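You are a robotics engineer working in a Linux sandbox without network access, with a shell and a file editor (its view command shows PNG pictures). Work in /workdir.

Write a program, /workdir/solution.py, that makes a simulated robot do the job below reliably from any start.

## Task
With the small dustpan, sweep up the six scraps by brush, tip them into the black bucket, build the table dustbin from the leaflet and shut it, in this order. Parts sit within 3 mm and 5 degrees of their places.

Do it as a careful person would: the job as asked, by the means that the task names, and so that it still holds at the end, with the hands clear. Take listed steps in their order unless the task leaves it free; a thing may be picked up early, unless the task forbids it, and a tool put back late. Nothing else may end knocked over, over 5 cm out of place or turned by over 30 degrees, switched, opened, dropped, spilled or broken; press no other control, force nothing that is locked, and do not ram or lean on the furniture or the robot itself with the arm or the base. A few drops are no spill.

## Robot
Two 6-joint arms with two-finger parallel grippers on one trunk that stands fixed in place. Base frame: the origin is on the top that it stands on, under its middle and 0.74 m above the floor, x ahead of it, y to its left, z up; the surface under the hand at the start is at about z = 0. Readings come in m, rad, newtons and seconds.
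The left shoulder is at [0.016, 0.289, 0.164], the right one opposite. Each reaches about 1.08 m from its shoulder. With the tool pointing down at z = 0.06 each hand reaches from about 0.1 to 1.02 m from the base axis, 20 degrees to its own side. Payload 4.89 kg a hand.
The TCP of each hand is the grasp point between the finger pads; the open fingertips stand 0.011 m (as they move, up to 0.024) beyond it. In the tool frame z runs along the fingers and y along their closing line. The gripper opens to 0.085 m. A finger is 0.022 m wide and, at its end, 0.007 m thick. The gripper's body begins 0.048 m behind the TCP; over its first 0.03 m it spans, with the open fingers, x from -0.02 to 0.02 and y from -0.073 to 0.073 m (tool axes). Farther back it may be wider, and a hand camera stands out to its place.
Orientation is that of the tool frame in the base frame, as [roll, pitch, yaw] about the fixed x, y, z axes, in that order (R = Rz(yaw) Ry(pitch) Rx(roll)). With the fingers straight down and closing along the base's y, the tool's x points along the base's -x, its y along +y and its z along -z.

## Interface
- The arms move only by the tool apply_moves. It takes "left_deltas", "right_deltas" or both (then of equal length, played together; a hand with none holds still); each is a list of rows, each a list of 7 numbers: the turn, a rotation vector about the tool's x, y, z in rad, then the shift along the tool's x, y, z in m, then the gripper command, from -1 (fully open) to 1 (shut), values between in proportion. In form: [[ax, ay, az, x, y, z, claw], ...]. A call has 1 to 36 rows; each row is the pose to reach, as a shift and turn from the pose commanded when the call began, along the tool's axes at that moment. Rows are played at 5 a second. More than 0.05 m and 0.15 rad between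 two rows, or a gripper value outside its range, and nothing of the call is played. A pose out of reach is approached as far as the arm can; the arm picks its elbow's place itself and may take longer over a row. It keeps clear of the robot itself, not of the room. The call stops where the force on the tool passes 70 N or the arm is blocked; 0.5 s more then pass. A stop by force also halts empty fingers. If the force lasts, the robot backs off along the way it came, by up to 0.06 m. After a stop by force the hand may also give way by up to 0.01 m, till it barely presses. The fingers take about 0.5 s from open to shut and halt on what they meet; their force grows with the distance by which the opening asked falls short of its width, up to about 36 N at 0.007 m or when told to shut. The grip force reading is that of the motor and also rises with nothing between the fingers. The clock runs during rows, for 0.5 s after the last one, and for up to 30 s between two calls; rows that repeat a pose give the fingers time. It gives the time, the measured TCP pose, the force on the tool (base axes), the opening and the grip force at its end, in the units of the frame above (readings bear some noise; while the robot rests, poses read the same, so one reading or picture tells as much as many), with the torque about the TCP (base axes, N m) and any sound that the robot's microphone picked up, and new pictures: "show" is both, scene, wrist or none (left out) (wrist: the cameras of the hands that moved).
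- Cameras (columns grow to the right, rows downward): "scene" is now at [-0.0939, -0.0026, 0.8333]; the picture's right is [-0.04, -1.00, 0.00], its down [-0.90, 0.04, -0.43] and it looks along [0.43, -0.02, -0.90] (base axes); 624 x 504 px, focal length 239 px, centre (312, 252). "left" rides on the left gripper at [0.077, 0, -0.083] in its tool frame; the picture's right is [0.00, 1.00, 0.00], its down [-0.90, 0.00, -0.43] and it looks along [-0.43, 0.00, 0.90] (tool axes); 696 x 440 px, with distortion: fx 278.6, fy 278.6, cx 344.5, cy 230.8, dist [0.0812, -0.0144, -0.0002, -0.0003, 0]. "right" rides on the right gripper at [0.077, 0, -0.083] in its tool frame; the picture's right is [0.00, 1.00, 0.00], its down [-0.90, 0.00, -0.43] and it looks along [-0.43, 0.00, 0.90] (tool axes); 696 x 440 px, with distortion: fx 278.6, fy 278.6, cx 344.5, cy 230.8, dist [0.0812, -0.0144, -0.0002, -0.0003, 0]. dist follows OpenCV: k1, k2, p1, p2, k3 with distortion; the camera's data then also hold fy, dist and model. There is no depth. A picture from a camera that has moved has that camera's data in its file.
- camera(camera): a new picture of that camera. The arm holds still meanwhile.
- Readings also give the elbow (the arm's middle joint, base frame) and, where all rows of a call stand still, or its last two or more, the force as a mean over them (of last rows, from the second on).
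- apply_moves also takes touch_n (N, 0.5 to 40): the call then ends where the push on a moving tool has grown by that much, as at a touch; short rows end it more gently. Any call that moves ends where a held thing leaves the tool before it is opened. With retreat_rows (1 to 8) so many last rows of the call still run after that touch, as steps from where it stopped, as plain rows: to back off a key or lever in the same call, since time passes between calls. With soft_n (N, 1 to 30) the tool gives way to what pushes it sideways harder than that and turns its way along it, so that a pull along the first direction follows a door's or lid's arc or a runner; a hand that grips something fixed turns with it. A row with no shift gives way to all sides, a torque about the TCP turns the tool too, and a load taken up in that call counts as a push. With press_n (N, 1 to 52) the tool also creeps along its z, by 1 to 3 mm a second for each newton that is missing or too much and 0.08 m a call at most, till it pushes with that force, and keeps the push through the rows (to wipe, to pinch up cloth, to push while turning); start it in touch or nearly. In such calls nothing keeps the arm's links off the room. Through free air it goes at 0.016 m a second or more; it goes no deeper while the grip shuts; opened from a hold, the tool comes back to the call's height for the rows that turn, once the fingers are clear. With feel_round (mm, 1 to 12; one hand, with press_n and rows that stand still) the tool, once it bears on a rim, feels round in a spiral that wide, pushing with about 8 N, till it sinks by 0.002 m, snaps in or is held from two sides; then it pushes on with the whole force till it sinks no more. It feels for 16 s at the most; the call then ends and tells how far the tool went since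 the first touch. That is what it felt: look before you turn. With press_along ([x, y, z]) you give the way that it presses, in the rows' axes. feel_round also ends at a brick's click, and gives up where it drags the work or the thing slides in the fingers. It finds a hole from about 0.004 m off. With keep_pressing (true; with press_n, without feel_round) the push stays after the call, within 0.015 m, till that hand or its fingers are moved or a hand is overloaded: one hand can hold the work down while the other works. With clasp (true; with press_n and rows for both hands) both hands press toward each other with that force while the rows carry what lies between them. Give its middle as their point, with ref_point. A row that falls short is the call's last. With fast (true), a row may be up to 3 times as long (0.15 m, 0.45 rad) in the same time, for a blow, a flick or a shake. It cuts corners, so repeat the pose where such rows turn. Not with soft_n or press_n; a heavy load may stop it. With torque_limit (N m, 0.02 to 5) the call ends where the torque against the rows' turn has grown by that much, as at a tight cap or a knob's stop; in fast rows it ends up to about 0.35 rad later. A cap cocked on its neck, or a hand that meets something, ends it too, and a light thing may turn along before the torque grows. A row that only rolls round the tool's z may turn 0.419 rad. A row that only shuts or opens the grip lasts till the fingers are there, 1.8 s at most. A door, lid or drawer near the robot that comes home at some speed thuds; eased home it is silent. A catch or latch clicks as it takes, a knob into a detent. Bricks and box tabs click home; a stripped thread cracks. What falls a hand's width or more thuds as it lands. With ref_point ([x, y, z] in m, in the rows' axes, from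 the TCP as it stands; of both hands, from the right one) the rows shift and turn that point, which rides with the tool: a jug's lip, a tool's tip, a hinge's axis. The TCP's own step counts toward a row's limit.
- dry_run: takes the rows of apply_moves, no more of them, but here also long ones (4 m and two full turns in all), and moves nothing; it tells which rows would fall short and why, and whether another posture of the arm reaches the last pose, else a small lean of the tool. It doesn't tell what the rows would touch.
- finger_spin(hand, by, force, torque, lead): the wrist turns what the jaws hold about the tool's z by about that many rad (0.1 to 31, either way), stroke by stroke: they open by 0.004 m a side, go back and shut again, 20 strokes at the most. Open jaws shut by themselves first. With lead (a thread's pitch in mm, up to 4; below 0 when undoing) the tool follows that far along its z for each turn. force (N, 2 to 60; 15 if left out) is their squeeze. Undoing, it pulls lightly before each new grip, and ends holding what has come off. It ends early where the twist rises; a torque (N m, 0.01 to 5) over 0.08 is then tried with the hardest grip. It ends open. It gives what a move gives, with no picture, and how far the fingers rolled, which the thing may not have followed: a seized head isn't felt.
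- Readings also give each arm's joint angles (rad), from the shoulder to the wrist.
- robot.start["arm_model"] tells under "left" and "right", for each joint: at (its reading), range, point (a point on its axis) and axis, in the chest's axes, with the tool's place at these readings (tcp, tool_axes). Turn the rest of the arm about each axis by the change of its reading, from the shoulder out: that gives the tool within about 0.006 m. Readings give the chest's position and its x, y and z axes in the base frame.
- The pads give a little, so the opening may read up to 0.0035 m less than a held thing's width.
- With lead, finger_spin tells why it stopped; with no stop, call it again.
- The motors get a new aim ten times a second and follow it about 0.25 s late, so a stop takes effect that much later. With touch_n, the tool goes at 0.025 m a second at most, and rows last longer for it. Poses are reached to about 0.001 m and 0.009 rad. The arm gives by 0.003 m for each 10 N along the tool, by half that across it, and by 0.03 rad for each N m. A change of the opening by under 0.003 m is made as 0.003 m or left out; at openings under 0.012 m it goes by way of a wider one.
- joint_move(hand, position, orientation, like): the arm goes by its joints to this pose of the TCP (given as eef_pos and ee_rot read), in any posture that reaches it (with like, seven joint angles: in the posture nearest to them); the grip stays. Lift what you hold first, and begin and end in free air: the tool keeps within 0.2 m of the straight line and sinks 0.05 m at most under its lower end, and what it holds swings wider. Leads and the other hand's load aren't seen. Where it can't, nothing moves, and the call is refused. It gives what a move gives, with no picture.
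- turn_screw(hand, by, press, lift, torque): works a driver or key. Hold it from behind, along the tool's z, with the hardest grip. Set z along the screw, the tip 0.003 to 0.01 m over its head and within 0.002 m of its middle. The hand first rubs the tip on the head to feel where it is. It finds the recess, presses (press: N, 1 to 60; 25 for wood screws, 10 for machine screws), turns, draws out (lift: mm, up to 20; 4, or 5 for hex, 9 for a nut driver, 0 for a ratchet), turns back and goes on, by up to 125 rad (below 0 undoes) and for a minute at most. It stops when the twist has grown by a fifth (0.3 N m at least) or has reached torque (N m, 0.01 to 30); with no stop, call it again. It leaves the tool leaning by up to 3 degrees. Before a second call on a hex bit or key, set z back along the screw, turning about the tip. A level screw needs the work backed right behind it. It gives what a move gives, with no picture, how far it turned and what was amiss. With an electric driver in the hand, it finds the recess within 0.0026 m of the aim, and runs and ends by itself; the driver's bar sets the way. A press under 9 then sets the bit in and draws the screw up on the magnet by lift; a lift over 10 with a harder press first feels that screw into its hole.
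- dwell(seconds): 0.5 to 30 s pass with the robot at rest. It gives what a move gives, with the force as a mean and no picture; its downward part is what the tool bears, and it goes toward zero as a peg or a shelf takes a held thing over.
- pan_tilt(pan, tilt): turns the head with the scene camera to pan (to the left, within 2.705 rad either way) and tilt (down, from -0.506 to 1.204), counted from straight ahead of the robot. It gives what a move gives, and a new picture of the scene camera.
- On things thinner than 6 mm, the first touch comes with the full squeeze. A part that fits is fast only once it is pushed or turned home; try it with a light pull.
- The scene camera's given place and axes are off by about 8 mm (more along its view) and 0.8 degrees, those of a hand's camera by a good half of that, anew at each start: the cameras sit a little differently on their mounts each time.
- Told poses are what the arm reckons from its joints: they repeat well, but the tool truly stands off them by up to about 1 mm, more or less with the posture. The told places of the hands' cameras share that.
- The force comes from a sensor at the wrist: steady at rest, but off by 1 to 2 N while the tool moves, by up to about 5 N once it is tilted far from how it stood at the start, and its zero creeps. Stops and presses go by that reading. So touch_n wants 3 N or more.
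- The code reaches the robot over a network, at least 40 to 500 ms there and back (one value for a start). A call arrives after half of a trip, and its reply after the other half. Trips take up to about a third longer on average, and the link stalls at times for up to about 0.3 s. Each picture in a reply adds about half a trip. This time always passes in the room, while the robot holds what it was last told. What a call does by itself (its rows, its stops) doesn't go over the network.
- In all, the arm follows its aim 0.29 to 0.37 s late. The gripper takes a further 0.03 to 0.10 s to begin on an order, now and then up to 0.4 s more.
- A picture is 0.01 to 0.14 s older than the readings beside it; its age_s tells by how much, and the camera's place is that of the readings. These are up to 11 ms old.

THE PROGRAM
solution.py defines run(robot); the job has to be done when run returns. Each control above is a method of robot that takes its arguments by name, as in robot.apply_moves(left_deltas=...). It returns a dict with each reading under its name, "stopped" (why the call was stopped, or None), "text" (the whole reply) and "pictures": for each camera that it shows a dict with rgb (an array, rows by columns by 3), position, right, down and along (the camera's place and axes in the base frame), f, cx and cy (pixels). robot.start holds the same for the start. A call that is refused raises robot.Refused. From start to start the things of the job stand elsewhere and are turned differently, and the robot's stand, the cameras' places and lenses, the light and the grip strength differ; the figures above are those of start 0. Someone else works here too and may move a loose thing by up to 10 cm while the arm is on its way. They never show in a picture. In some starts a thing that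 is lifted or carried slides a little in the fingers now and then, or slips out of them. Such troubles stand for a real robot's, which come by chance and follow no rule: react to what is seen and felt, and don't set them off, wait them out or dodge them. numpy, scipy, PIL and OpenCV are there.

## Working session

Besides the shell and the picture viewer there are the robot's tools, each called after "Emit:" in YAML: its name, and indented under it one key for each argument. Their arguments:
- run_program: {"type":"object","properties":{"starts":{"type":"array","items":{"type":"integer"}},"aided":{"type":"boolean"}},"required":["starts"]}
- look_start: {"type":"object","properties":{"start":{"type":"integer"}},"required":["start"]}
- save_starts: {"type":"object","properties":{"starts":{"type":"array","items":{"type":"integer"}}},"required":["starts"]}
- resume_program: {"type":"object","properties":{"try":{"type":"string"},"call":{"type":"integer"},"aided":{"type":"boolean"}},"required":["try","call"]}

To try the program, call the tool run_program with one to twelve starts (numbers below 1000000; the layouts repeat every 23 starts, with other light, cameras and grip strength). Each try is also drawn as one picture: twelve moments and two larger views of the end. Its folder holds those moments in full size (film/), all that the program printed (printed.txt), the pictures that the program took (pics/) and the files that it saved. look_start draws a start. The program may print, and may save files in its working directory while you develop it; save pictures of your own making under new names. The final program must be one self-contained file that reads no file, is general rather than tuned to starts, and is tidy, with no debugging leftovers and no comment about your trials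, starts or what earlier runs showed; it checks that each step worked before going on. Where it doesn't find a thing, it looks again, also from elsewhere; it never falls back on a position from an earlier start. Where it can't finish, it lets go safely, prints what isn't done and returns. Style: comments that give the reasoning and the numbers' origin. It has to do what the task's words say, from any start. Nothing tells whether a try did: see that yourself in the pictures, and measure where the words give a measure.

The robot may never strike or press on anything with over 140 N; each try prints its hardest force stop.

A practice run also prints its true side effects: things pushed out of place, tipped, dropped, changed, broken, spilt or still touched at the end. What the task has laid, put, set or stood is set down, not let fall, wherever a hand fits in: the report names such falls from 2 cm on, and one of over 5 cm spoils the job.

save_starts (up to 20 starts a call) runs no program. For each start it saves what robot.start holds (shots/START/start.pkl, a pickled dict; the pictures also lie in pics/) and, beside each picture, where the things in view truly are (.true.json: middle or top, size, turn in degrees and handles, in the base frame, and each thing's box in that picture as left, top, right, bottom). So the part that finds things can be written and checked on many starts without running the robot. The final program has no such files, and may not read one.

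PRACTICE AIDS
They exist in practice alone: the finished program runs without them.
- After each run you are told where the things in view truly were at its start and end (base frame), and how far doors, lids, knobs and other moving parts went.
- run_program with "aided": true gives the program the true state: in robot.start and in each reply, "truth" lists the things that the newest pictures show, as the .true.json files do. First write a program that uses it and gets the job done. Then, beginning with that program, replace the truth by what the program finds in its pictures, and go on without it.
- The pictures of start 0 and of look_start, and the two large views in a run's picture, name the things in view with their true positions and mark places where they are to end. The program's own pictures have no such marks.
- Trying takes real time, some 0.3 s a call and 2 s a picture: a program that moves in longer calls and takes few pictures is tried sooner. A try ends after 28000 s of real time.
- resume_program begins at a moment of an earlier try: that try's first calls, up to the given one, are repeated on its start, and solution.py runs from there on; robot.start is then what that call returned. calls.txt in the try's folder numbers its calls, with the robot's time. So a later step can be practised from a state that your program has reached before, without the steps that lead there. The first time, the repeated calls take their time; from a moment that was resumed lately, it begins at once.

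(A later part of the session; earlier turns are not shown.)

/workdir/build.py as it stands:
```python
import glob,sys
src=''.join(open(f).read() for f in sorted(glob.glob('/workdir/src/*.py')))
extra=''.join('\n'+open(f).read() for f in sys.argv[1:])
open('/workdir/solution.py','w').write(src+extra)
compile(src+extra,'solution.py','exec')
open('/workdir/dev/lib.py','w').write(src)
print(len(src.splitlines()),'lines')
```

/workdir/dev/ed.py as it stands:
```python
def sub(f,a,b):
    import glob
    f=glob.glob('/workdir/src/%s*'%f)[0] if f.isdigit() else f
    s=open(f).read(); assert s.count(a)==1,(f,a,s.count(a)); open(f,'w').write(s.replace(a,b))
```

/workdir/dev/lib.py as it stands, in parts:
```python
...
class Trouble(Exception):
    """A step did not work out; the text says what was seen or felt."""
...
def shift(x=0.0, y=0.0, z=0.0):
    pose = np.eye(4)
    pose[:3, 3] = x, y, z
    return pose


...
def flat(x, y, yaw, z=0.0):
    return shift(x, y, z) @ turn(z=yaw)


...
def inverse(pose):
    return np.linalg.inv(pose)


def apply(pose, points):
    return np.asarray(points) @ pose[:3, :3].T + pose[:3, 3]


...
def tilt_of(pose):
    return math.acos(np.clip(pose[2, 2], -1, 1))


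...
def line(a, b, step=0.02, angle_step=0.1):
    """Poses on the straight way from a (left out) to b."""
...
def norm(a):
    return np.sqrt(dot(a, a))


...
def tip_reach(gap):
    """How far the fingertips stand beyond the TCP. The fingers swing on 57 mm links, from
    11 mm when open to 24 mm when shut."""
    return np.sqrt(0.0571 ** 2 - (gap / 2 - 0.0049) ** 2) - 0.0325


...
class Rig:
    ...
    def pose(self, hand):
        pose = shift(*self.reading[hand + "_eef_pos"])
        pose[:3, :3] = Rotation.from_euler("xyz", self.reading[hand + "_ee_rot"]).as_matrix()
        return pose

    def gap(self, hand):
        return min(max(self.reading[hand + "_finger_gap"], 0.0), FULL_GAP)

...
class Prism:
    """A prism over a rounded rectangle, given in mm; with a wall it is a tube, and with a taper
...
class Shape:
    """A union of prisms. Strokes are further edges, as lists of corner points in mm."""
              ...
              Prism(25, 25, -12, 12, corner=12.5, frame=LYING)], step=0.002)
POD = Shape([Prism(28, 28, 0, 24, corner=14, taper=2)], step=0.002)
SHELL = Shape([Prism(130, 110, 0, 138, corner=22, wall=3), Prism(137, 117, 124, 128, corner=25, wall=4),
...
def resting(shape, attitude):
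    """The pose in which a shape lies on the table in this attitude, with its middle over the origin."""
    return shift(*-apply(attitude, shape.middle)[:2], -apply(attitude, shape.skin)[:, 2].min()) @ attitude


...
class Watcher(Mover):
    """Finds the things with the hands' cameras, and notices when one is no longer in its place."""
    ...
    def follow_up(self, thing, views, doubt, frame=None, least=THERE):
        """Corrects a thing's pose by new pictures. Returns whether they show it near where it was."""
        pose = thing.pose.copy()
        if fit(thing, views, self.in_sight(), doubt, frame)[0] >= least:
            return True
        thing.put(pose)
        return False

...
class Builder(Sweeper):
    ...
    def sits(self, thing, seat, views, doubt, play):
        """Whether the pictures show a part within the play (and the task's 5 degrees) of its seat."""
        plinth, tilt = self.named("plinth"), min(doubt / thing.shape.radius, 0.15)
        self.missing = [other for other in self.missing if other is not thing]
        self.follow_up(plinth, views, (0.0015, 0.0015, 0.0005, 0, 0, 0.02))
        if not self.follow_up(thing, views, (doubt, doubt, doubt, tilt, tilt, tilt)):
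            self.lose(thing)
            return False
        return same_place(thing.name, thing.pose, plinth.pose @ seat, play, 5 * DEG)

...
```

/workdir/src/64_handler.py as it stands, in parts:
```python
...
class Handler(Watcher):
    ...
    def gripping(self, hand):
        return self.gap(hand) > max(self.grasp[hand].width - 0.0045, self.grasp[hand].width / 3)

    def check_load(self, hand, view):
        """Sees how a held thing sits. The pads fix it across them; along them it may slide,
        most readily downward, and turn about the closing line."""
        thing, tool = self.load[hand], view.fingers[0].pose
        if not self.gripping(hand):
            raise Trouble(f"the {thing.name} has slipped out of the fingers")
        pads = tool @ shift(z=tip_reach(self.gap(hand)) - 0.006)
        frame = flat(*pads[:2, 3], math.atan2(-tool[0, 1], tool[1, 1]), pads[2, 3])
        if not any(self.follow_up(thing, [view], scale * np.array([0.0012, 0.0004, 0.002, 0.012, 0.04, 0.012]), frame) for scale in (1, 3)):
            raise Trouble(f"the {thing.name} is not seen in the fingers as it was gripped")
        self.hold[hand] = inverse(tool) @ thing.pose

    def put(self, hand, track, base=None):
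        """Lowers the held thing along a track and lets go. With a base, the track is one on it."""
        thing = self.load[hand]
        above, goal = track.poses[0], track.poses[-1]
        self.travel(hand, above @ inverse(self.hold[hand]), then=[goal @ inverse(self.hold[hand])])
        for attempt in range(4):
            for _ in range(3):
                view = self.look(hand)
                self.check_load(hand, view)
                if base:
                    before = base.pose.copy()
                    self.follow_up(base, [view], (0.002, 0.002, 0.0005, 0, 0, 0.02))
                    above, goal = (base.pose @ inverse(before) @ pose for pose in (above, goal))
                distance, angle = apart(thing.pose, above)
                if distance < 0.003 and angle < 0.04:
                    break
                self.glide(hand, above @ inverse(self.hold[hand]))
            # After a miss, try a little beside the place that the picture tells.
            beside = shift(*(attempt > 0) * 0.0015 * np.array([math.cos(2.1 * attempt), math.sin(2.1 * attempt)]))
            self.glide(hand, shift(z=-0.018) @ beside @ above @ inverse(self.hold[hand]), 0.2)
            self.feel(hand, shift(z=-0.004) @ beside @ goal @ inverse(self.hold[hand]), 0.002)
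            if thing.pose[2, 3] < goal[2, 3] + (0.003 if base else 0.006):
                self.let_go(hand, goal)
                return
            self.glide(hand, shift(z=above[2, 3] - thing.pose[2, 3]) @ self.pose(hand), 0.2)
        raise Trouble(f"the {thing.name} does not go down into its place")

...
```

```bash
cd /workdir && python3 - <<'EOF'
import sys; sys.path.insert(0,'dev')
from ed import sub
sub('41','POD = Shape([Prism(28, 28, 0, 24, corner=14, taper=2)], step=0.002)','POD = Shape([Prism(28, 28, 0.5, 23.4, corner=14, taper=0.5)], step=0.002)')
sub('54','''    return shift(*-apply(attitude, shape.middle)[:2], -apply(attitude, shape.skin)[:, 2].min()) @ attitude''',
'''    lowest = apply(attitude, shape.skin)[:, 2].min() if tilt_of(attitude) > 0 else 0
    return shift(*-apply(attitude, shape.middle)[:2], -lowest) @ attitude''')
s=open('src/64_handler.py').read()
a=s.index('    def check_load('); b=s.index('    def put(self')
s=s[:a]+'''    def check_load(self, hand, view):
        """Sees how a held thing sits. The pads fix it across them; between them it may sink, and turn
        about the closing line. One picture tells the distance of a small thing only to some 3 mm, so
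        other shifts are believed only where these will not do, and changes within the noise not at all."""
        thing, tool = self.load[hand], view.fingers[0].pose
        if not self.gripping(hand):
            raise Trouble(f"the {thing.name} has slipped out of the fingers")
        pads, before = tool @ shift(z=tip_reach(self.gap(hand)) - 0.006), thing.pose.copy()
        frame = flat(*pads[:2, 3], math.atan2(-tool[0, 1], tool[1, 1]), pads[2, 3])
        if not any(self.follow_up(thing, [view], doubt, frame) for doubt in (
                (0.0001, 0.0002, 0.002, 0.015, 0.03, 0.005), (0.0003, 0.0004, 0.006, 0.04, 0.12, 0.02), (0.004, 0.001, 0.006, 0.04, 0.12, 0.03))):
            raise Trouble(f"the {thing.name} is not seen in the fingers as it was gripped")
        if norm(apply(thing.pose, thing.shape.skin) - apply(before, thing.shape.skin)).max() < 0.0015:
            thing.put(before)
        self.hold[hand] = inverse(tool) @ thing.pose

'''+s[b:]
open('src/64_handler.py','w').write(s)
sub('80','''        if not self.follow_up(thing, views, (doubt, doubt, doubt, tilt, tilt, tilt)):''','''        if not self.follow_up(thing, views, (doubt, doubt, doubt if len(views) > 1 else 0.0002, tilt, tilt, tilt)):''')
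sub('dev/x_log.py','''_FL=[]''','''_LK=[]; _look=Watcher.look
def _look2(self,hand):
    things=[(t.name,t.pose.copy(),[self.things.index(r) for r in t.riders]) for t in self.things]
    v=_look(self,hand); _LK.append(dict(pic=_S['pics'],hand=hand,camera=v.camera,fingers=v.fingers[0].pose,gap=self.gap(hand),body=v.body,lens=v.lens,bend=v.bend,things=things,
        load=self.things.index(self.load[hand]) if self.load[hand] else None,truth=_S['truth'],sum=int(v.rgb.sum())))
    with open('looks.pkl','ab') as f: _pickle.dump(_LK.pop(),f)
    return v
Watcher.look=_look2
_FL=[]''')
EOF
python3 build.py dev/x_log.py
```

```text
2395 lines
```

Emit:
resume_program:
  try: "025_start5"
  call: 51
  aided: true

```text
start 5: the program ran to its end; ended at 1100 s after 429 calls; force stops 0; side effects: none; picture: runs/038_start5/film.png
truly, at the start (base frame, m): small dustpan middle [0.195, -0.226, 0.02], turned -93.0 degrees; black bucket middle [0.323, 0.497, 0.057], turned 112.0 degrees; bin plinth middle [0.241, 0.092, 0.011], turned -156.0 degrees; small bag roll middle [0.534, -0.17, 0.013], turned -54.0 degrees; small bag roll middle [0.403, -0.121, 0.013], turned -145.0 degrees; charcoal pod middle [0.37, -0.044, 0.012], turned -15.0 degrees; liner hoop middle [0.41, 0.241, 0.006], turned -101.0 degrees; bin shell middle [0.238, 0.296, 0.069], turned -86.0 degrees; lid collar middle [0.563, 0.449, 0.018], turned 6.0 degrees; brush comb middle [0.356, 0.071, 0.011], turned -105.0 degrees; brush hook middle [0.381, 0.011, 0.012], turned 40.0 degrees; label clip middle [0.453, 0.072, 0.009], turned -20.0 degrees; table bin lid middle [0.556, 0.518, 0.085], turned to 96.0 degrees (shut 0.0, open 96.0); leaflet middle [0.614, 0.118, 0.133], turned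 -90.0 degrees; hand brush middle [0.435, -0.192, 0.042], turned -10.0 degrees; bristles middle [0.436, -0.184, 0.015], turned to -0.0 degrees (shut -45.0, open 45.0)
truly, at the end (base frame, m): small dustpan middle [0.195, -0.226, 0.02], turned -93.0 degrees; black bucket middle [0.214, 0.064, 0.103], turned -88.0 degrees; bin plinth middle [0.217, 0.064, 0.011], turned 92.0 degrees; liner hoop middle [0.41, 0.241, 0.006], turned -101.0 degrees; bin shell middle [0.217, 0.064, 0.081], turned 92.0 degrees; lid collar middle [0.563, 0.449, 0.018], turned 6.0 degrees; brush comb middle [0.356, 0.071, 0.011], turned -105.0 degrees; brush hook middle [0.381, 0.011, 0.012], turned 40.0 degrees; label clip middle [0.453, 0.072, 0.009], turned -20.0 degrees; leaflet middle [0.614, 0.118, 0.133], turned -90.0 degrees; hand brush middle [0.435, -0.192, 0.042], turned -10.0 degrees; table bin lid middle [0.556, 0.518, 0.085], turned to 96.0 degrees (shut 0.0, open 96.0); bristles middle [0.433, -0.201, 0.015], turned to -0.0 degrees (shut -45.0, open 45.0)
truly, parts that move: table bin lid turns from 0 (shut) to 96 (open) degrees: 96 at the start, 96 to 96 on the way, 96 at the end; bristles turns from -45 (shut) to 45 (open) degrees: -0 at the start, -0 to -0 on the way, -0 at the end; bristles turns from -45 (shut) to 45 (open) degrees: -0 at the start, -0 to -0 on the way, -0 at the end; bristles turns from -45 (shut) to 45 (open) degrees: -0 at the start, -0 to -0 on the way, -0 at the end
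Trouble: the pod does not go down into its place.
Trouble: the pod does not go down into its place.
Trouble: the pod does not go down into its place.
Trouble: the fingers did not close as they should on the bucket.
Trouble: the bucket does not sit in its place.
Trouble: the bucket does not sit in its place.
Trouble: the bucket does not sit in its place.
Trouble: the bucket does not sit in its place.
Stopped: the bucket does not sit in its place
```

```bash
cd /workdir && ./lg | cut -c1-150 | grep -v 'fu plinth' | head -130
```

```text
[  51     0] ==== 2 lay the plinth (real 0s)
[  51     0] site (220.0 60.0 0.0 y-90 t0.0) []
[  51     0] bring plinth
[  51     0]  pick plinth <left w49 c0.33 at[ 0.  0. 35.] lean0>
[  59   158]   feel left False left [-0.1 -0.4  0.1] F [-1. -0.  0.]
[  60   160]   grip left 48.3
[  62   162]  put left to(220.0 60.0 0.0 y-90 t0.0)
[  67   175]   feel left True left [-0.1 -0.4 -4.4] F [-0.  0. -2.]
[  70   180] ==== 3 lay the rolls in (real 30s)
[  70   180] seat roll 0.01
[  70   180]  pick roll <right w60 c0.74 at[ 0.  0. 33.] lean0>
[  73   186]   fu roll pic20 0.58/149 d[ 1.3 -0.2  0. ] 0.5deg (534.0 -170.0 -0.2 y127 t0.0)  | true-mid [-0.  0.  1.] y-54.0 t0
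[  75   192]   feel right False left [0.  0.1 0.5] F [0. 0. 0.]
[  76   194]   grip right 59.8
[  78   196]   fu roll pic21 0.56/131 d[-0.1  0.   0. ] 0.4deg (533.9 -170.2 24.8 y127 t0.4)  | true-mid [0. 0. 1.] y-53.0 t1
[  78   196]  put right to(219.8 23.3 12.0 y-89 t0.0) plinth
[  84   212]   fu roll pic22 0.48/138 d[-0.1 -0.   0.1] 0.2deg (219.6 23.4 47.7 y-90 t0.3)  | true-mid [ 0. -0. -0.] y90.0 t1
[  86   218]   feel right True left [-0.4 -0.4 -4.4] F [0. 0. 1.]
[  89   223]  fu roll pic23 0.59/148 d[-0.4 -0.1  0. ] 0.4deg (219.7 23.0 11.5 y-90 t0.4)  | true-mid [ 0. -0.  1.] y90.0 t0
[  89   223] seat roll 0.01
[  89   223]  pick roll <right w60 c0.95 at[10.  0. 31.] lean0>
[  93   230]   fu roll pic24 0.52/152 d[ 0.8 -0.2  0. ] 0.1deg (403.0 -121.2 -0.2 y35 t0.0)  | true-mid [0. 0. 1.] y-145.0 t0
[  95   236]   feel right False left [-0.6 -0.3 -0.6] F [ 3.  2. -1.]
[  96   238]   grip right 59.8
[  98   240]   fu roll pic25 0.56/133 d[-0.4  0.1  2.8] 1.5deg (402.3 -121.9 27.1 y35 t1.5)  | true-mid [ 0. -0. -3.] y-145.0 t0
[  98   240]  put right to(219.3 93.4 12.7 y-89 t30.0) plinth
[ 102   250]   fu roll pic26 0.60/134 d[ 0.2  0.1 -0.3] 1.0deg (219.4 93.9 47.1 y-90 t29.3)  | true-mid [-0. -2. -2.] y91.0 t32
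[ 104   256]   feel right True left [ 0.1 -0.7 -6.8] F [-0.  0.  1.]
[ 107   260]  fu roll pic27 0.57/150 d[-0.1 -2.   0. ] 0.7deg (219.7 90.2 12.9 y-89 t29.9)  | true-mid [1. 1. 1.] y91.0 t31
[ 107   260] ==== 4 lay the pod in (real 96s)
[ 107   260] seat pod 0.01
[ 107   260]  pick pod <left w28 c0.73 at[ 0.  0. 36.] lean0>
[ 112   274]   fu pod pic28 0.73/86 d[0.4 0.5 0. ] 0.4deg (369.1 -42.5 0.0 y-3 t0.0)  | true-mid [ 1. -2.  0.] y-15.0 t0
[ 114   280]   feel left False left [ 0.2 -0.1 -0.2] F [-1. -0.  0.]
[ 115   282]   grip left 27.5
[ 117   284]   fu pod pic29 0.49/70 d[0.1 0.4 0.4] 1.1deg (369.1 -41.7 25.3 y-2 t1.2)  | true-mid [ 1. -0. -0.] y-15.0 t0
[ 117   284]  put left to(219.9 60.4 10.8 y-89 t0.0) plinth
[ 121   293]   fu pod pic30 0.70/68 d[-0.1  0.   0.5] 0.6deg (220.2 60.8 47.0 y-89 t0.5)  | true-mid [ 1. -1. -1.] y-102.0 t0
[ 123   297]   feel left True left [ -0.3   0.6 -13.4] F [-1.  0.  1.]
[ 125   299]   fu pod pic31 0.38/66 d[-0.2 -0.1  0.6] 0.7deg (219.0 60.5 47.4 y-89 t0.9)  | true-mid [-1. -1. -0.] y-102.0 t0
[ 127   304]   feel left True left [ -0.1  -0.2 -13.7] F [ 0. -0.  1.]
[ 129   306]   fu pod pic32 0.34/64 d[-0.   0.1  1.4] 1.0deg (218.9 62.6 47.9 y-89 t1.3)  | true-mid [-2. -1. -2.] y-102.0 t0
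[ 131   310]   feel left True left [  0.4   0.1 -14.6] F [-1. -0.  1.]
[ 133   312]   fu pod pic33 0.36/62 d[-0.  -0.  -1.3] 0.4deg (218.4 59.0 46.0 y-89 t0.6)  | true-mid [-2. -1.  0.] y-102.0 t1
[ 135   317]   feel left True left [ -0.2   0.  -14.4] F [-0.  0.  2.]
[ 136   319]   RAISE Trouble the pod does not go down into its place in put
[ 136   319]  PRINT Trouble: the pod does not go down into its place.
[ 140   331]  feel left True left [  0.4   0.3 -11.8] F [-1.  0.  1.]
[ 142   335]  lose pod
[ 142   335]  find pod
[ 157   369]   locate pod [0.66 0.66] (369.7 -46.6 0.0 y2 t0.0)  | true-mid [ 0. -0.  0.] y-15.0 t0
[ 157   369]  pick pod <left w28 c0.74 at[ 0.  0. 36.] lean0>
[ 162   384]   fu pod pic37 0.69/86 d[-0.6  0.5  0. ] 0.3deg (369.0 -46.1 0.0 y1 t0.0)  | true-mid [ 1. -1.  0.] y-15.0 t0
[ 164   390]   feel left False left [0.3 0.4 0.1] F [-0. -0.  1.]
[ 165   392]   grip left 27.9
[ 167   394]   fu pod pic38 0.60/71 d[0.3 0.2 0.4] 1.7deg (369.3 -45.9 24.9 y1 t1.8)  | true-mid [ 1. -1.  0.] y-15.0 t0
[ 167   394]  put left to(219.5 60.7 12.3 y-89 t0.0) plinth
[ 171   403]   fu pod pic39 0.58/66 d[-0.1  0.   2.2] 0.1deg (218.5 61.1 50.2 y-89 t0.3)  | true-mid [-1. -1. -3.] y-106.0 t0
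[ 173   404]   fu pod pic40 0.36/65 d[-0.1  0.  -2.4] 0.6deg (220.1 60.0 44.3 y-89 t0.6)  | true-mid [-2. -1. -0.] y-106.0 t0
[ 175   409]   feel left True left [ -0.1  -0.  -13.2] F [-0.  0.  1.]
[ 177   411]   fu pod pic41 0.34/63 d[ 0.   0.1 -1.9] 0.8deg (219.2 60.9 45.2 y-90 t1.0)  | true-mid [-3. -1.  2.] y-106.0 t0
[ 179   416]   feel left True left [ -0.4  -0.5 -10.9] F [-0.  0.  1.]
[ 181   418]   fu pod pic42 0.37/65 d[-0.  -0.  -4.1] 0.4deg (218.9 61.8 43.6 y-89 t0.5)  | true-mid [-4. -1.  5.] y-106.0 t1
[ 183   420]   fu pod pic43 0.39/65 d[-0.1  0.   3.1] 0.2deg (219.4 60.9 49.8 y-90 t0.4)  | true-mid [-5. -1.  2.] y-106.0 t0
[ 185   425]   feel left True left [  0.1  -0.4 -10.1] F [-0.  0.  1.]
[ 187   427]   fu pod pic44 0.39/65 d[ 0.  -0.1 -0.2] 0.5deg (218.1 59.0 47.1 y-90 t0.8)  | true-mid [-7. -0.  3.] y-106.0 t1
[ 189   432]   feel left True left [ -0.5   0.3 -10.2] F [-0.  0.  1.]
[ 190   434]   RAISE Trouble the pod does not go down into its place in put
[ 190   434]  PRINT Trouble: the pod does not go down into its place.
[ 194   447]  feel left True left [ 0.1  0.2 -7.3] F [-1. -0.  1.]
[ 196   451]  lose pod
[ 196   451]  find pod
[ 210   484]   locate pod [0.68 0.68] (368.7 -54.3 0.0 y-2 t0.0)  | true-mid [ 1. -1.  0.] y-15.0 t0
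[ 210   484]  pick pod <left w28 c0.75 at[ 0.  0. 36.] lean0>
[ 216   500]   fu pod pic48 0.77/86 d[ 0.1 -0.1  0. ] 0.3deg (368.8 -54.4 0.0 y-2 t0.0)  | true-mid [ 1. -1.  0.] y-15.0 t0
[ 218   506]   feel left False left [ 0.7  0.8 -0.5] F [-0.  0.  0.]
[ 219   508]   grip left 27.5
[ 221   510]   fu pod pic49 0.46/66 d[-0.2  0.1  0.5] 0.4deg (368.7 -54.2 24.9 y-2 t0.4)  | true-mid [0. 0. 0.] y-15.0 t0
[ 221   510]  put left to(219.3 60.6 12.2 y-149 t0.0) plinth
[ 226   525]   fu pod pic50 0.56/68 d[0.2 0.2 1.4] 1.9deg (219.4 60.8 48.9 y-149 t1.8)  | true-mid [ 2.  1. -2.] y-163.0 t1
[ 228   529]   feel left True left [  0.1  -0.3 -14.8] F [-1.  0.  1.]
[ 230   531]   fu pod pic51 0.52/67 d[-0.1  0.1  3.5] 1.0deg (218.7 62.4 50.0 y-149 t1.2)  | true-mid [ 2.  2. -5.] y-163.0 t1
[ 232   536]   feel left True left [ -0.4   0.3 -18.4] F [-0.  0.  1.]
[ 234   538]   fu pod pic52 0.46/68 d[-0.   0.   1.9] 1.7deg (218.1 63.1 48.9 y-150 t1.3)  | true-mid [ 1.  3. -7.] y-164.0 t2
[ 236   542]   feel left True left [ -0.2  -0.3 -20.7] F [-0.  0.  1.]
[ 238   544]   fu pod pic53 0.48/69 d[-0.2  0.   3.2] 0.7deg (218.5 60.8 50.2 y-149 t0.3)  | true-mid [  2.   4. -10.] y-163.0 t3
[ 240   545]   fu pod pic54 0.40/81 d[ 0.3  0.  -1.8] 0.7deg (218.4 61.3 44.9 y-149 t1.0)  | true-mid [ 0.  6. -8.] y-163.0 t2
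[ 242   549]   feel left True left [ -0.3  -0.2 -21.5] F [-0. -0.  1.]
[ 243   551]   RAISE Trouble the pod does not go down into its place in put
[ 243   551]  PRINT Trouble: the pod does not go down into its place.
[ 248   568]  feel left True left [ -0.   -0.  -18.8] F [-0.  0.  1.]
[ 250   573]  lose pod
[ 250   573]  find pod
[ 262   597]   locate pod [0.75 0.75] (364.1 -60.2 -0.0 y3 t0.0)  | true-mid [ 1. -1.  0.] y-16.0 t0
[ 262   597]  pick pod <right w28 c0.75 at[ 0.  0. 36.] lean0>
[ 268   610]   fu pod pic58 0.64/86 d[ 0.7 -0.5  0. ] 0.0deg (364.8 -60.7 -0.0 y3 t0.0)  | true-mid [ 0. -0.  0.] y-16.0 t0
[ 270   616]   feel right False left [ 0.2 -0.3 -0.2] F [-0. -0.  0.]
[ 271   618]   grip right 27.9
[ 273   620]   fu pod pic59 0.81/79 d[ 0.1 -0.1 -0.6] 0.6deg (364.2 -60.9 23.7 y3 t0.5)  | true-mid [-0. -0.  0.] y-16.0 t0
[ 273   620]  put right to(218.9 61.7 12.3 y-89 t0.0) plinth
[ 277   629]   fu pod pic60 0.72/83 d[-0.2 -0.1 -0.5] 0.8deg (218.4 61.7 47.1 y-90 t1.2)  | true-mid [0. 0. 1.] y-108.0 t0
[ 279   635]   feel right True left [ 0.1 -0.1 -4. ] F [-1. -0.  0.]
[ 282   639]  fu pod pic61 0.89/60 d[-0.9  0.2  0. ] 1.8deg (218.8 61.4 11.5 y-90 t1.8)  | true-mid [ 1. -0.  1.] y-108.0 t0
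[ 282   639] ==== 5 click the shell on (real 401s)
[ 282   639] seat shell 0.01
[ 282   639]  pick shell <left w7 c0.21 at[ -0. -55. 138.] lean0>
[ 286   647]   fu shell pic62 0.59/354 d[ 1.8 -0.7  0. ] 0.1deg (238.3 296.0 -0.0 y93 t0.0)  | true-mid [1. 0. 0.] y-86.0 t0
[ 288   653]   feel left False left [-0.1  0.1 -0.3] F [-1.  0.  0.]
[ 289   655]   grip left 6.5
[ 291   657]   fu shell pic63 0.69/269 d[-0.2  0.4  0.1] 0.5deg (238.8 296.1 24.9 y94 t0.5)  | true-mid [ 1.  0. -1.] y-86.0 t1
[ 291   657]  put left to(219.7 61.1 12.1 y-90 t0.0) plinth
[ 298   676]   fu shell pic64 0.57/269 d[-0.7  0.5 -0.8] 0.8deg (219.5 61.6 46.9 y-89 t0.4)  | true-mid [ 1. -0.  0.] y91.0 t0
[ 300   681]   feel left True left [  0.2  -0.2 -13.2] F [-0.  1.  1.]
[ 302   683]   fu shell pic65 0.53/259 d[-0.5  0.6  0.9] 0.7deg (217.1 63.5 48.6 y-89 t0.9)  | true-mid [ 1.  1. -1.] y91.0 t0
[ 304   688]   feel left True left [ -0.1   0.  -13.6] F [-1.  0.  0.]
[ 306   690]   fu shell pic66 0.50/261 d[-0.5  1.  -0.6] 1.1deg (217.0 65.4 47.2 y-90 t1.1)  | true-mid [ 1.  1. -0.] y90.0 t1
[ 308   692]   fu shell pic67 0.39/270 d[-0.5  0.9 -0.4] 1.0deg (217.4 63.2 48.0 y-89 t1.0)  | true-mid [ 0.  2. -0.] y91.0 t2
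[ 310   697]   feel left True left [-0.5  0.2 -5.2] F [-0. -0.  1.]
[ 313   702]  fu shell pic68 0.66/327 d[-0.   0.4 -0.1] 0.6deg (218.2 62.2 13.5 y-89 t0.4)  | true-mid [ 1. -1. -1.] y91.0 t0
[ 313   702] press shell
[ 314   704]  grip right 0.0
[ 319   717]  grip left 0.0
[ 322   724]  feel left False left [-0.5 -0.1  0.1] F [-0.  0.  0.]
[ 323   728]  feel right False left [ 0.9 -0.1  0.1] F [-0. -1.  1.]
[ 324   730]  press 5 left z0.1741 F[-0.  1.  4.] right z0.1752 F[-1. -0.  4.]
[ 325   733]  press 10 left z0.1738 F[-1.  5.  9.] right z0.1749 F[-1. -4.  9.]
[ 326   736]  HEARD snap
[ 326   736]  press 15 left z0.1728 F[-3.  6. 15.] right z0.1737 F[-2. -6. 14.]
[ 327   737] ==== 6 hang the bucket in (real 485s)
[ 327   737] seat bucket 0.104
```

```bash
cd /workdir && ./lg | cut -c1-150 | sed -n '/==== 6/,$p' | head -48; ./lg | grep 'fu plinth' | sed -n '5,9p;24,32p' | cut -c1-150
```

```text
[ 327   737] ==== 6 hang the bucket in (real 485s)
[ 327   737] seat bucket 0.104
[ 327   737]  pick bucket <left w3 c0.73 at[  0.  48. 132.] lean3>
[ 332   746]   fu bucket pic69 0.84/154 d[1.4 0.  0. ] 0.1deg (322.3 497.7 -0.0 y112 t0.0)  | true-mid [ 1. -1.  0.] y112.0 t0
[ 334   752]   feel left False left [ 0.3  0.3 -0.2] F [-0.  0.  0.]
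[ 335   754]   grip left 0.0
[ 337   759]   lose bucket
[ 337   759]   RAISE Trouble the fingers did not close as they should on the bucket in pick
[ 337   759]  PRINT Trouble: the fingers did not close as they should on the bucket.
[ 337   759]  find bucket
[ 347   776]   locate bucket [0.62 0.38] (274.8 581.0 0.0 y112 t0.0)  | true-mid [ 1. -1.  0.] y112.0 t0
[ 347   776]  pick bucket <left w3 c0.74 at[  0.  48. 132.] lean3>
[ 351   789]   fu bucket pic73 0.85/155 d[ 0.2 -0.1  0. ] 0.3deg (275.0 580.9 0.0 y112 t0.0)  | true-mid [ 1. -1.  0.] y112.0 t0
[ 353   795]   feel left False left [0.1 0.1 0.1] F [-1.  0.  0.]
[ 354   796]   grip left 2.7
[ 356   799]   fu bucket pic74 0.81/112 d[-0.5 -0.3  1.1] 0.5deg (273.5 580.3 25.5 y112 t0.5)  | true-mid [ 1. -0. -1.] y112.0 t0
[ 356   799]  put left to(218.3 62.1 46.5 y91 t0.0) plinth
[ 362   814]   fu bucket pic75 0.55/112 d[-1.5 -0.5 -2.3] 1.5deg (215.9 61.5 173.8 y90 t1.4)  | true-mid [1. 0. 0.] y91.0 t1
[ 362   814]   fu plinth pic75 0.66/332 d[ 0.4 -0.9 -0.1] 0.4deg (218.8 61.2 0.4 y-89 t0.0)  | true-mid [ 1. -0. -0.] y91.0 t0
[ 364   816]   fu bucket pic76 0.48/105 d[-0.9 -0.4 -0.5] 1.0deg (216.1 60.2 174.0 y90 t1.1)  | true-mid [-0. -0.  1.] y91.0 t0
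[ 364   816]   fu plinth pic76 0.67/338 d[ 0.2 -0.1 -0.1] 0.2deg (218.9 61.1 0.2 y-89 t0.0)  | true-mid [ 1. -0. -0.] y91.0 t0
[ 366   818]   fu bucket pic77 0.54/107 d[-0.3 -0.3  1.5] 0.5deg (219.1 60.6 177.2 y92 t0.4)  | true-mid [-1. -1. -1.] y92.0 t1
[ 366   818]   fu plinth pic77 0.69/388 d[ 0.3  0.3 -0.2] 0.1deg (219.2 61.4 0.1 y-89 t0.0)  | true-mid [ 1. -0. -0.] y91.0 t0
[ 369   833]   feel left True left [ 0.7  0.1 -6.4] F [-0.  0.  1.]
[ 372   838]  fu plinth pic78 0.61/295 d[-1.8  0.1 -0.2] 0.7deg (217.4 61.5 -0.1 y-88 t0.0)  | true-mid [ 2. -1.  0.] y91.0 t0
[ 372   838]  fu bucket pic78 0.80/133 d[-4.3 -0.1 -0.1] 0.7deg (214.9 61.4 45.9 y92 t0.1)  | true-mid [ 1. -0.  0.] y92.0 t0
[ 382   861]  fu plinth pic81 0.64/758 d[-0.2  0.2  0.5] 0.2deg (217.1 61.7 0.4 y-88 t0.0)  | true-mid [ 2. -1. -0.] y91.0 t0
[ 382   861]  fu bucket pic81 0.65/411 d[-0.5 -0.1  0.6] 0.3deg (214.2 61.1 46.5 y92 t0.2)  | true-mid [ 2. -0. -1.] y92.0 t0
[ 382   861]  PRINT Trouble: the bucket does not sit in its place.
[ 382   861]  pick bucket <left w3 c1.05 at[  0.  48. 132.] lean3>
[ 386   870]   fu bucket pic82 0.76/139 d[0.3 0.  0. ] 0.0deg (214.4 61.1 46.5 y92 t0.2)  | true-mid [ 1. -0. -1.] y92.0 t0
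[ 388   876]   feel left False left [-0.4  0.5 -0.2] F [-0.  0.  1.]
[ 389   878]   grip left 2.7
[ 391   880]   fu bucket pic83 0.71/94 d[-0.6  0.4 -0.9] 0.6deg (214.0 61.7 70.6 y92 t0.5)  | true-mid [ 1. -1. -1.] y92.0 t0
[ 391   880]  put left to(217.1 61.7 46.4 y-88 t0.0) plinth
[ 396   894]   fu bucket pic84 0.57/110 d[ 0.5  1.2 -1. ] 1.1deg (217.6 63.4 175.0 y-89 t0.9)  | true-mid [2. 0. 0.] y-89.0 t1
[ 396   894]   fu plinth pic84 0.66/291 d[-0.1  0.2  0.2] 0.1deg (217.0 61.9 0.5 y-89 t0.0)  | true-mid [ 2. -1. -1.] y91.0 t0
[ 399   911]   feel left True left [-1.   0.4 -3.3] F [-0.  0.  2.]
[ 402   915]  fu plinth pic85 0.62/236 d[-0.3  0.2 -0.3] 0.1deg (216.7 62.2 0.2 y-88 t0.0)  | true-mid [ 2. -1. -0.] y91.0 t0
[ 402   915]  fu bucket pic85 0.85/153 d[-0.2  2.4  0.1] 0.4deg (216.4 64.3 46.6 y-88 t0.4)  | true-mid [ 2. -0. -1.] y-89.0 t0
[ 412   935]  fu plinth pic88 0.60/636 d[ 0.6 -0.6  0.8] 0.0deg (217.3 61.6 1.0 y-88 t0.0)  | true-mid [ 2. -1. -1.] y91.0 t0
[ 412   935]  fu bucket pic88 0.64/418 d[0.5 0.  0.2] 0.3deg (217.0 64.5 46.8 y-89 t0.3)  | true-mid [ 2. -0. -1.] y-89.0 t0
[ 412   935]  PRINT Trouble: the bucket does not sit in its place.
[ 412   935]  pick bucket <left w3 c1.30 at[ -0. -48. 132.] lean3>
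[ 416   943]   fu bucket pic89 0.77/125 d[ 0.3 -0.1  0. ] 0.1deg (217.3 64.4 46.8 y-88 t0.3)  | true-mid [ 1. -0. -1.] y-89.0 t0
[ 418   949]   feel left False left [0.2 0.3 0.1] F [-0.  1.  1.]
[ 419   950]   grip left 2.7
[ 421   953]   fu bucket pic90 0.70/87 d[-0.8 -0.3  0.6] 0.6deg (214.9 65.3 72.0 y-89 t1.2)  | true-mid [ 1. -1. -1.] y-88.0 t0
[  84   212]   fu plinth pic22 0.64/416 d[ 0.3 -0.2 -0.6] 0.1deg (219.7 61.4 -0.6 y-90 t0.0)  | true-mid [ 0. -0.  1.] y91.0 t0
[  89   223]  fu plinth pic23 0.72/556 d[-0.1  0.1 -0.5] 0.1deg (219.6 61.4 -1.0 y-89 t0.0)  | true-mid [ 0. -0.  1.] y91.0 t0
[ 102   250]   fu plinth pic26 0.64/488 d[ 0.4 -1.2  0.2] 0.1deg (220.0 60.2 -0.8 y-89 t0.0)  | true-mid [0. 1. 1.] y91.0 t0
[ 107   260]  fu plinth pic27 0.66/644 d[-0.1  0.2 -0.3] 0.1deg (219.9 60.4 -1.2 y-89 t0.0)  | true-mid [0. 1. 1.] y91.0 t0
[ 121   293]   fu plinth pic30 0.59/568 d[-0.6  0.1  0.9] 0.1deg (219.3 60.5 -0.2 y-89 t0.0)  | true-mid [1. 0. 0.] y91.0 t0
[ 277   629]   fu plinth pic60 0.61/549 d[ 0.9 -0.9 -0.8] 0.2deg (219.8 60.8 -0.5 y-90 t0.0)  | true-mid [0. 0. 1.] y91.0 t0
[ 282   639]  fu plinth pic61 0.64/713 d[-0.1  0.3 -0.4] 0.1deg (219.7 61.1 -0.9 y-90 t0.0)  | true-mid [ 0. -0.  1.] y91.0 t0
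[ 298   676]   fu plinth pic64 0.65/602 d[-1.1  0.7  0.4] 0.1deg (218.6 61.8 -0.5 y-89 t0.0)  | true-mid [ 1. -1.  1.] y91.0 t0
[ 302   683]   fu plinth pic65 0.67/565 d[ 0.  -0.1  0.4] 0.1deg (218.6 61.7 -0.1 y-89 t0.0)  | true-mid [ 1. -1.  0.] y91.0 t0
[ 306   690]   fu plinth pic66 0.65/627 d[-0.1 -0.   0.6] 0.0deg (218.5 61.7 0.4 y-89 t0.0)  | true-mid [ 2. -1. -0.] y91.0 t0
[ 308   692]   fu plinth pic67 0.66/619 d[ 0.1 -0.1  0.2] 0.0deg (218.6 61.6 0.7 y-89 t0.0)  | true-mid [ 1. -1. -1.] y91.0 t0
[ 313   702]  fu plinth pic68 0.67/637 d[-0.3  0.6 -0.2] 0.0deg (218.3 62.1 0.5 y-89 t0.0)  | true-mid [ 2. -1. -1.] y91.0 t0
[ 362   814]   fu plinth pic75 0.66/332 d[ 0.4 -0.9 -0.1] 0.4deg (218.8 61.2 0.4 y-89 t0.0)  | true-mid [ 1. -0. -0.] y91.0 t0
[ 364   816]   fu plinth pic76 0.67/338 d[ 0.2 -0.1 -0.1] 0.2deg (218.9 61.1 0.2 y-89 t0.0)  | true-mid [ 1. -0. -0.] y91.0 t0
```

```bash
cd /workdir; ls; wc -l src/*.py
```

```text
build.py
dev
layouts.py
lg
pics
plotlay.py
runs
shots
solution.py
src
start0
   117 src/10_geometry.py
   147 src/20_body.py
    91 src/30_rig.py
   113 src/40_shapes.py
    63 src/41_parts.py
   241 src/50_sight.py
    43 src/52_calibration.py
   213 src/54_search.py
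    82 src/56_grasps.py
   181 src/60_mover.py
   182 src/62_watcher.py
   386 src/64_handler.py
   285 src/70_sweep.py
   226 src/80_build.py
    25 src/90_run.py
  2395 total
```

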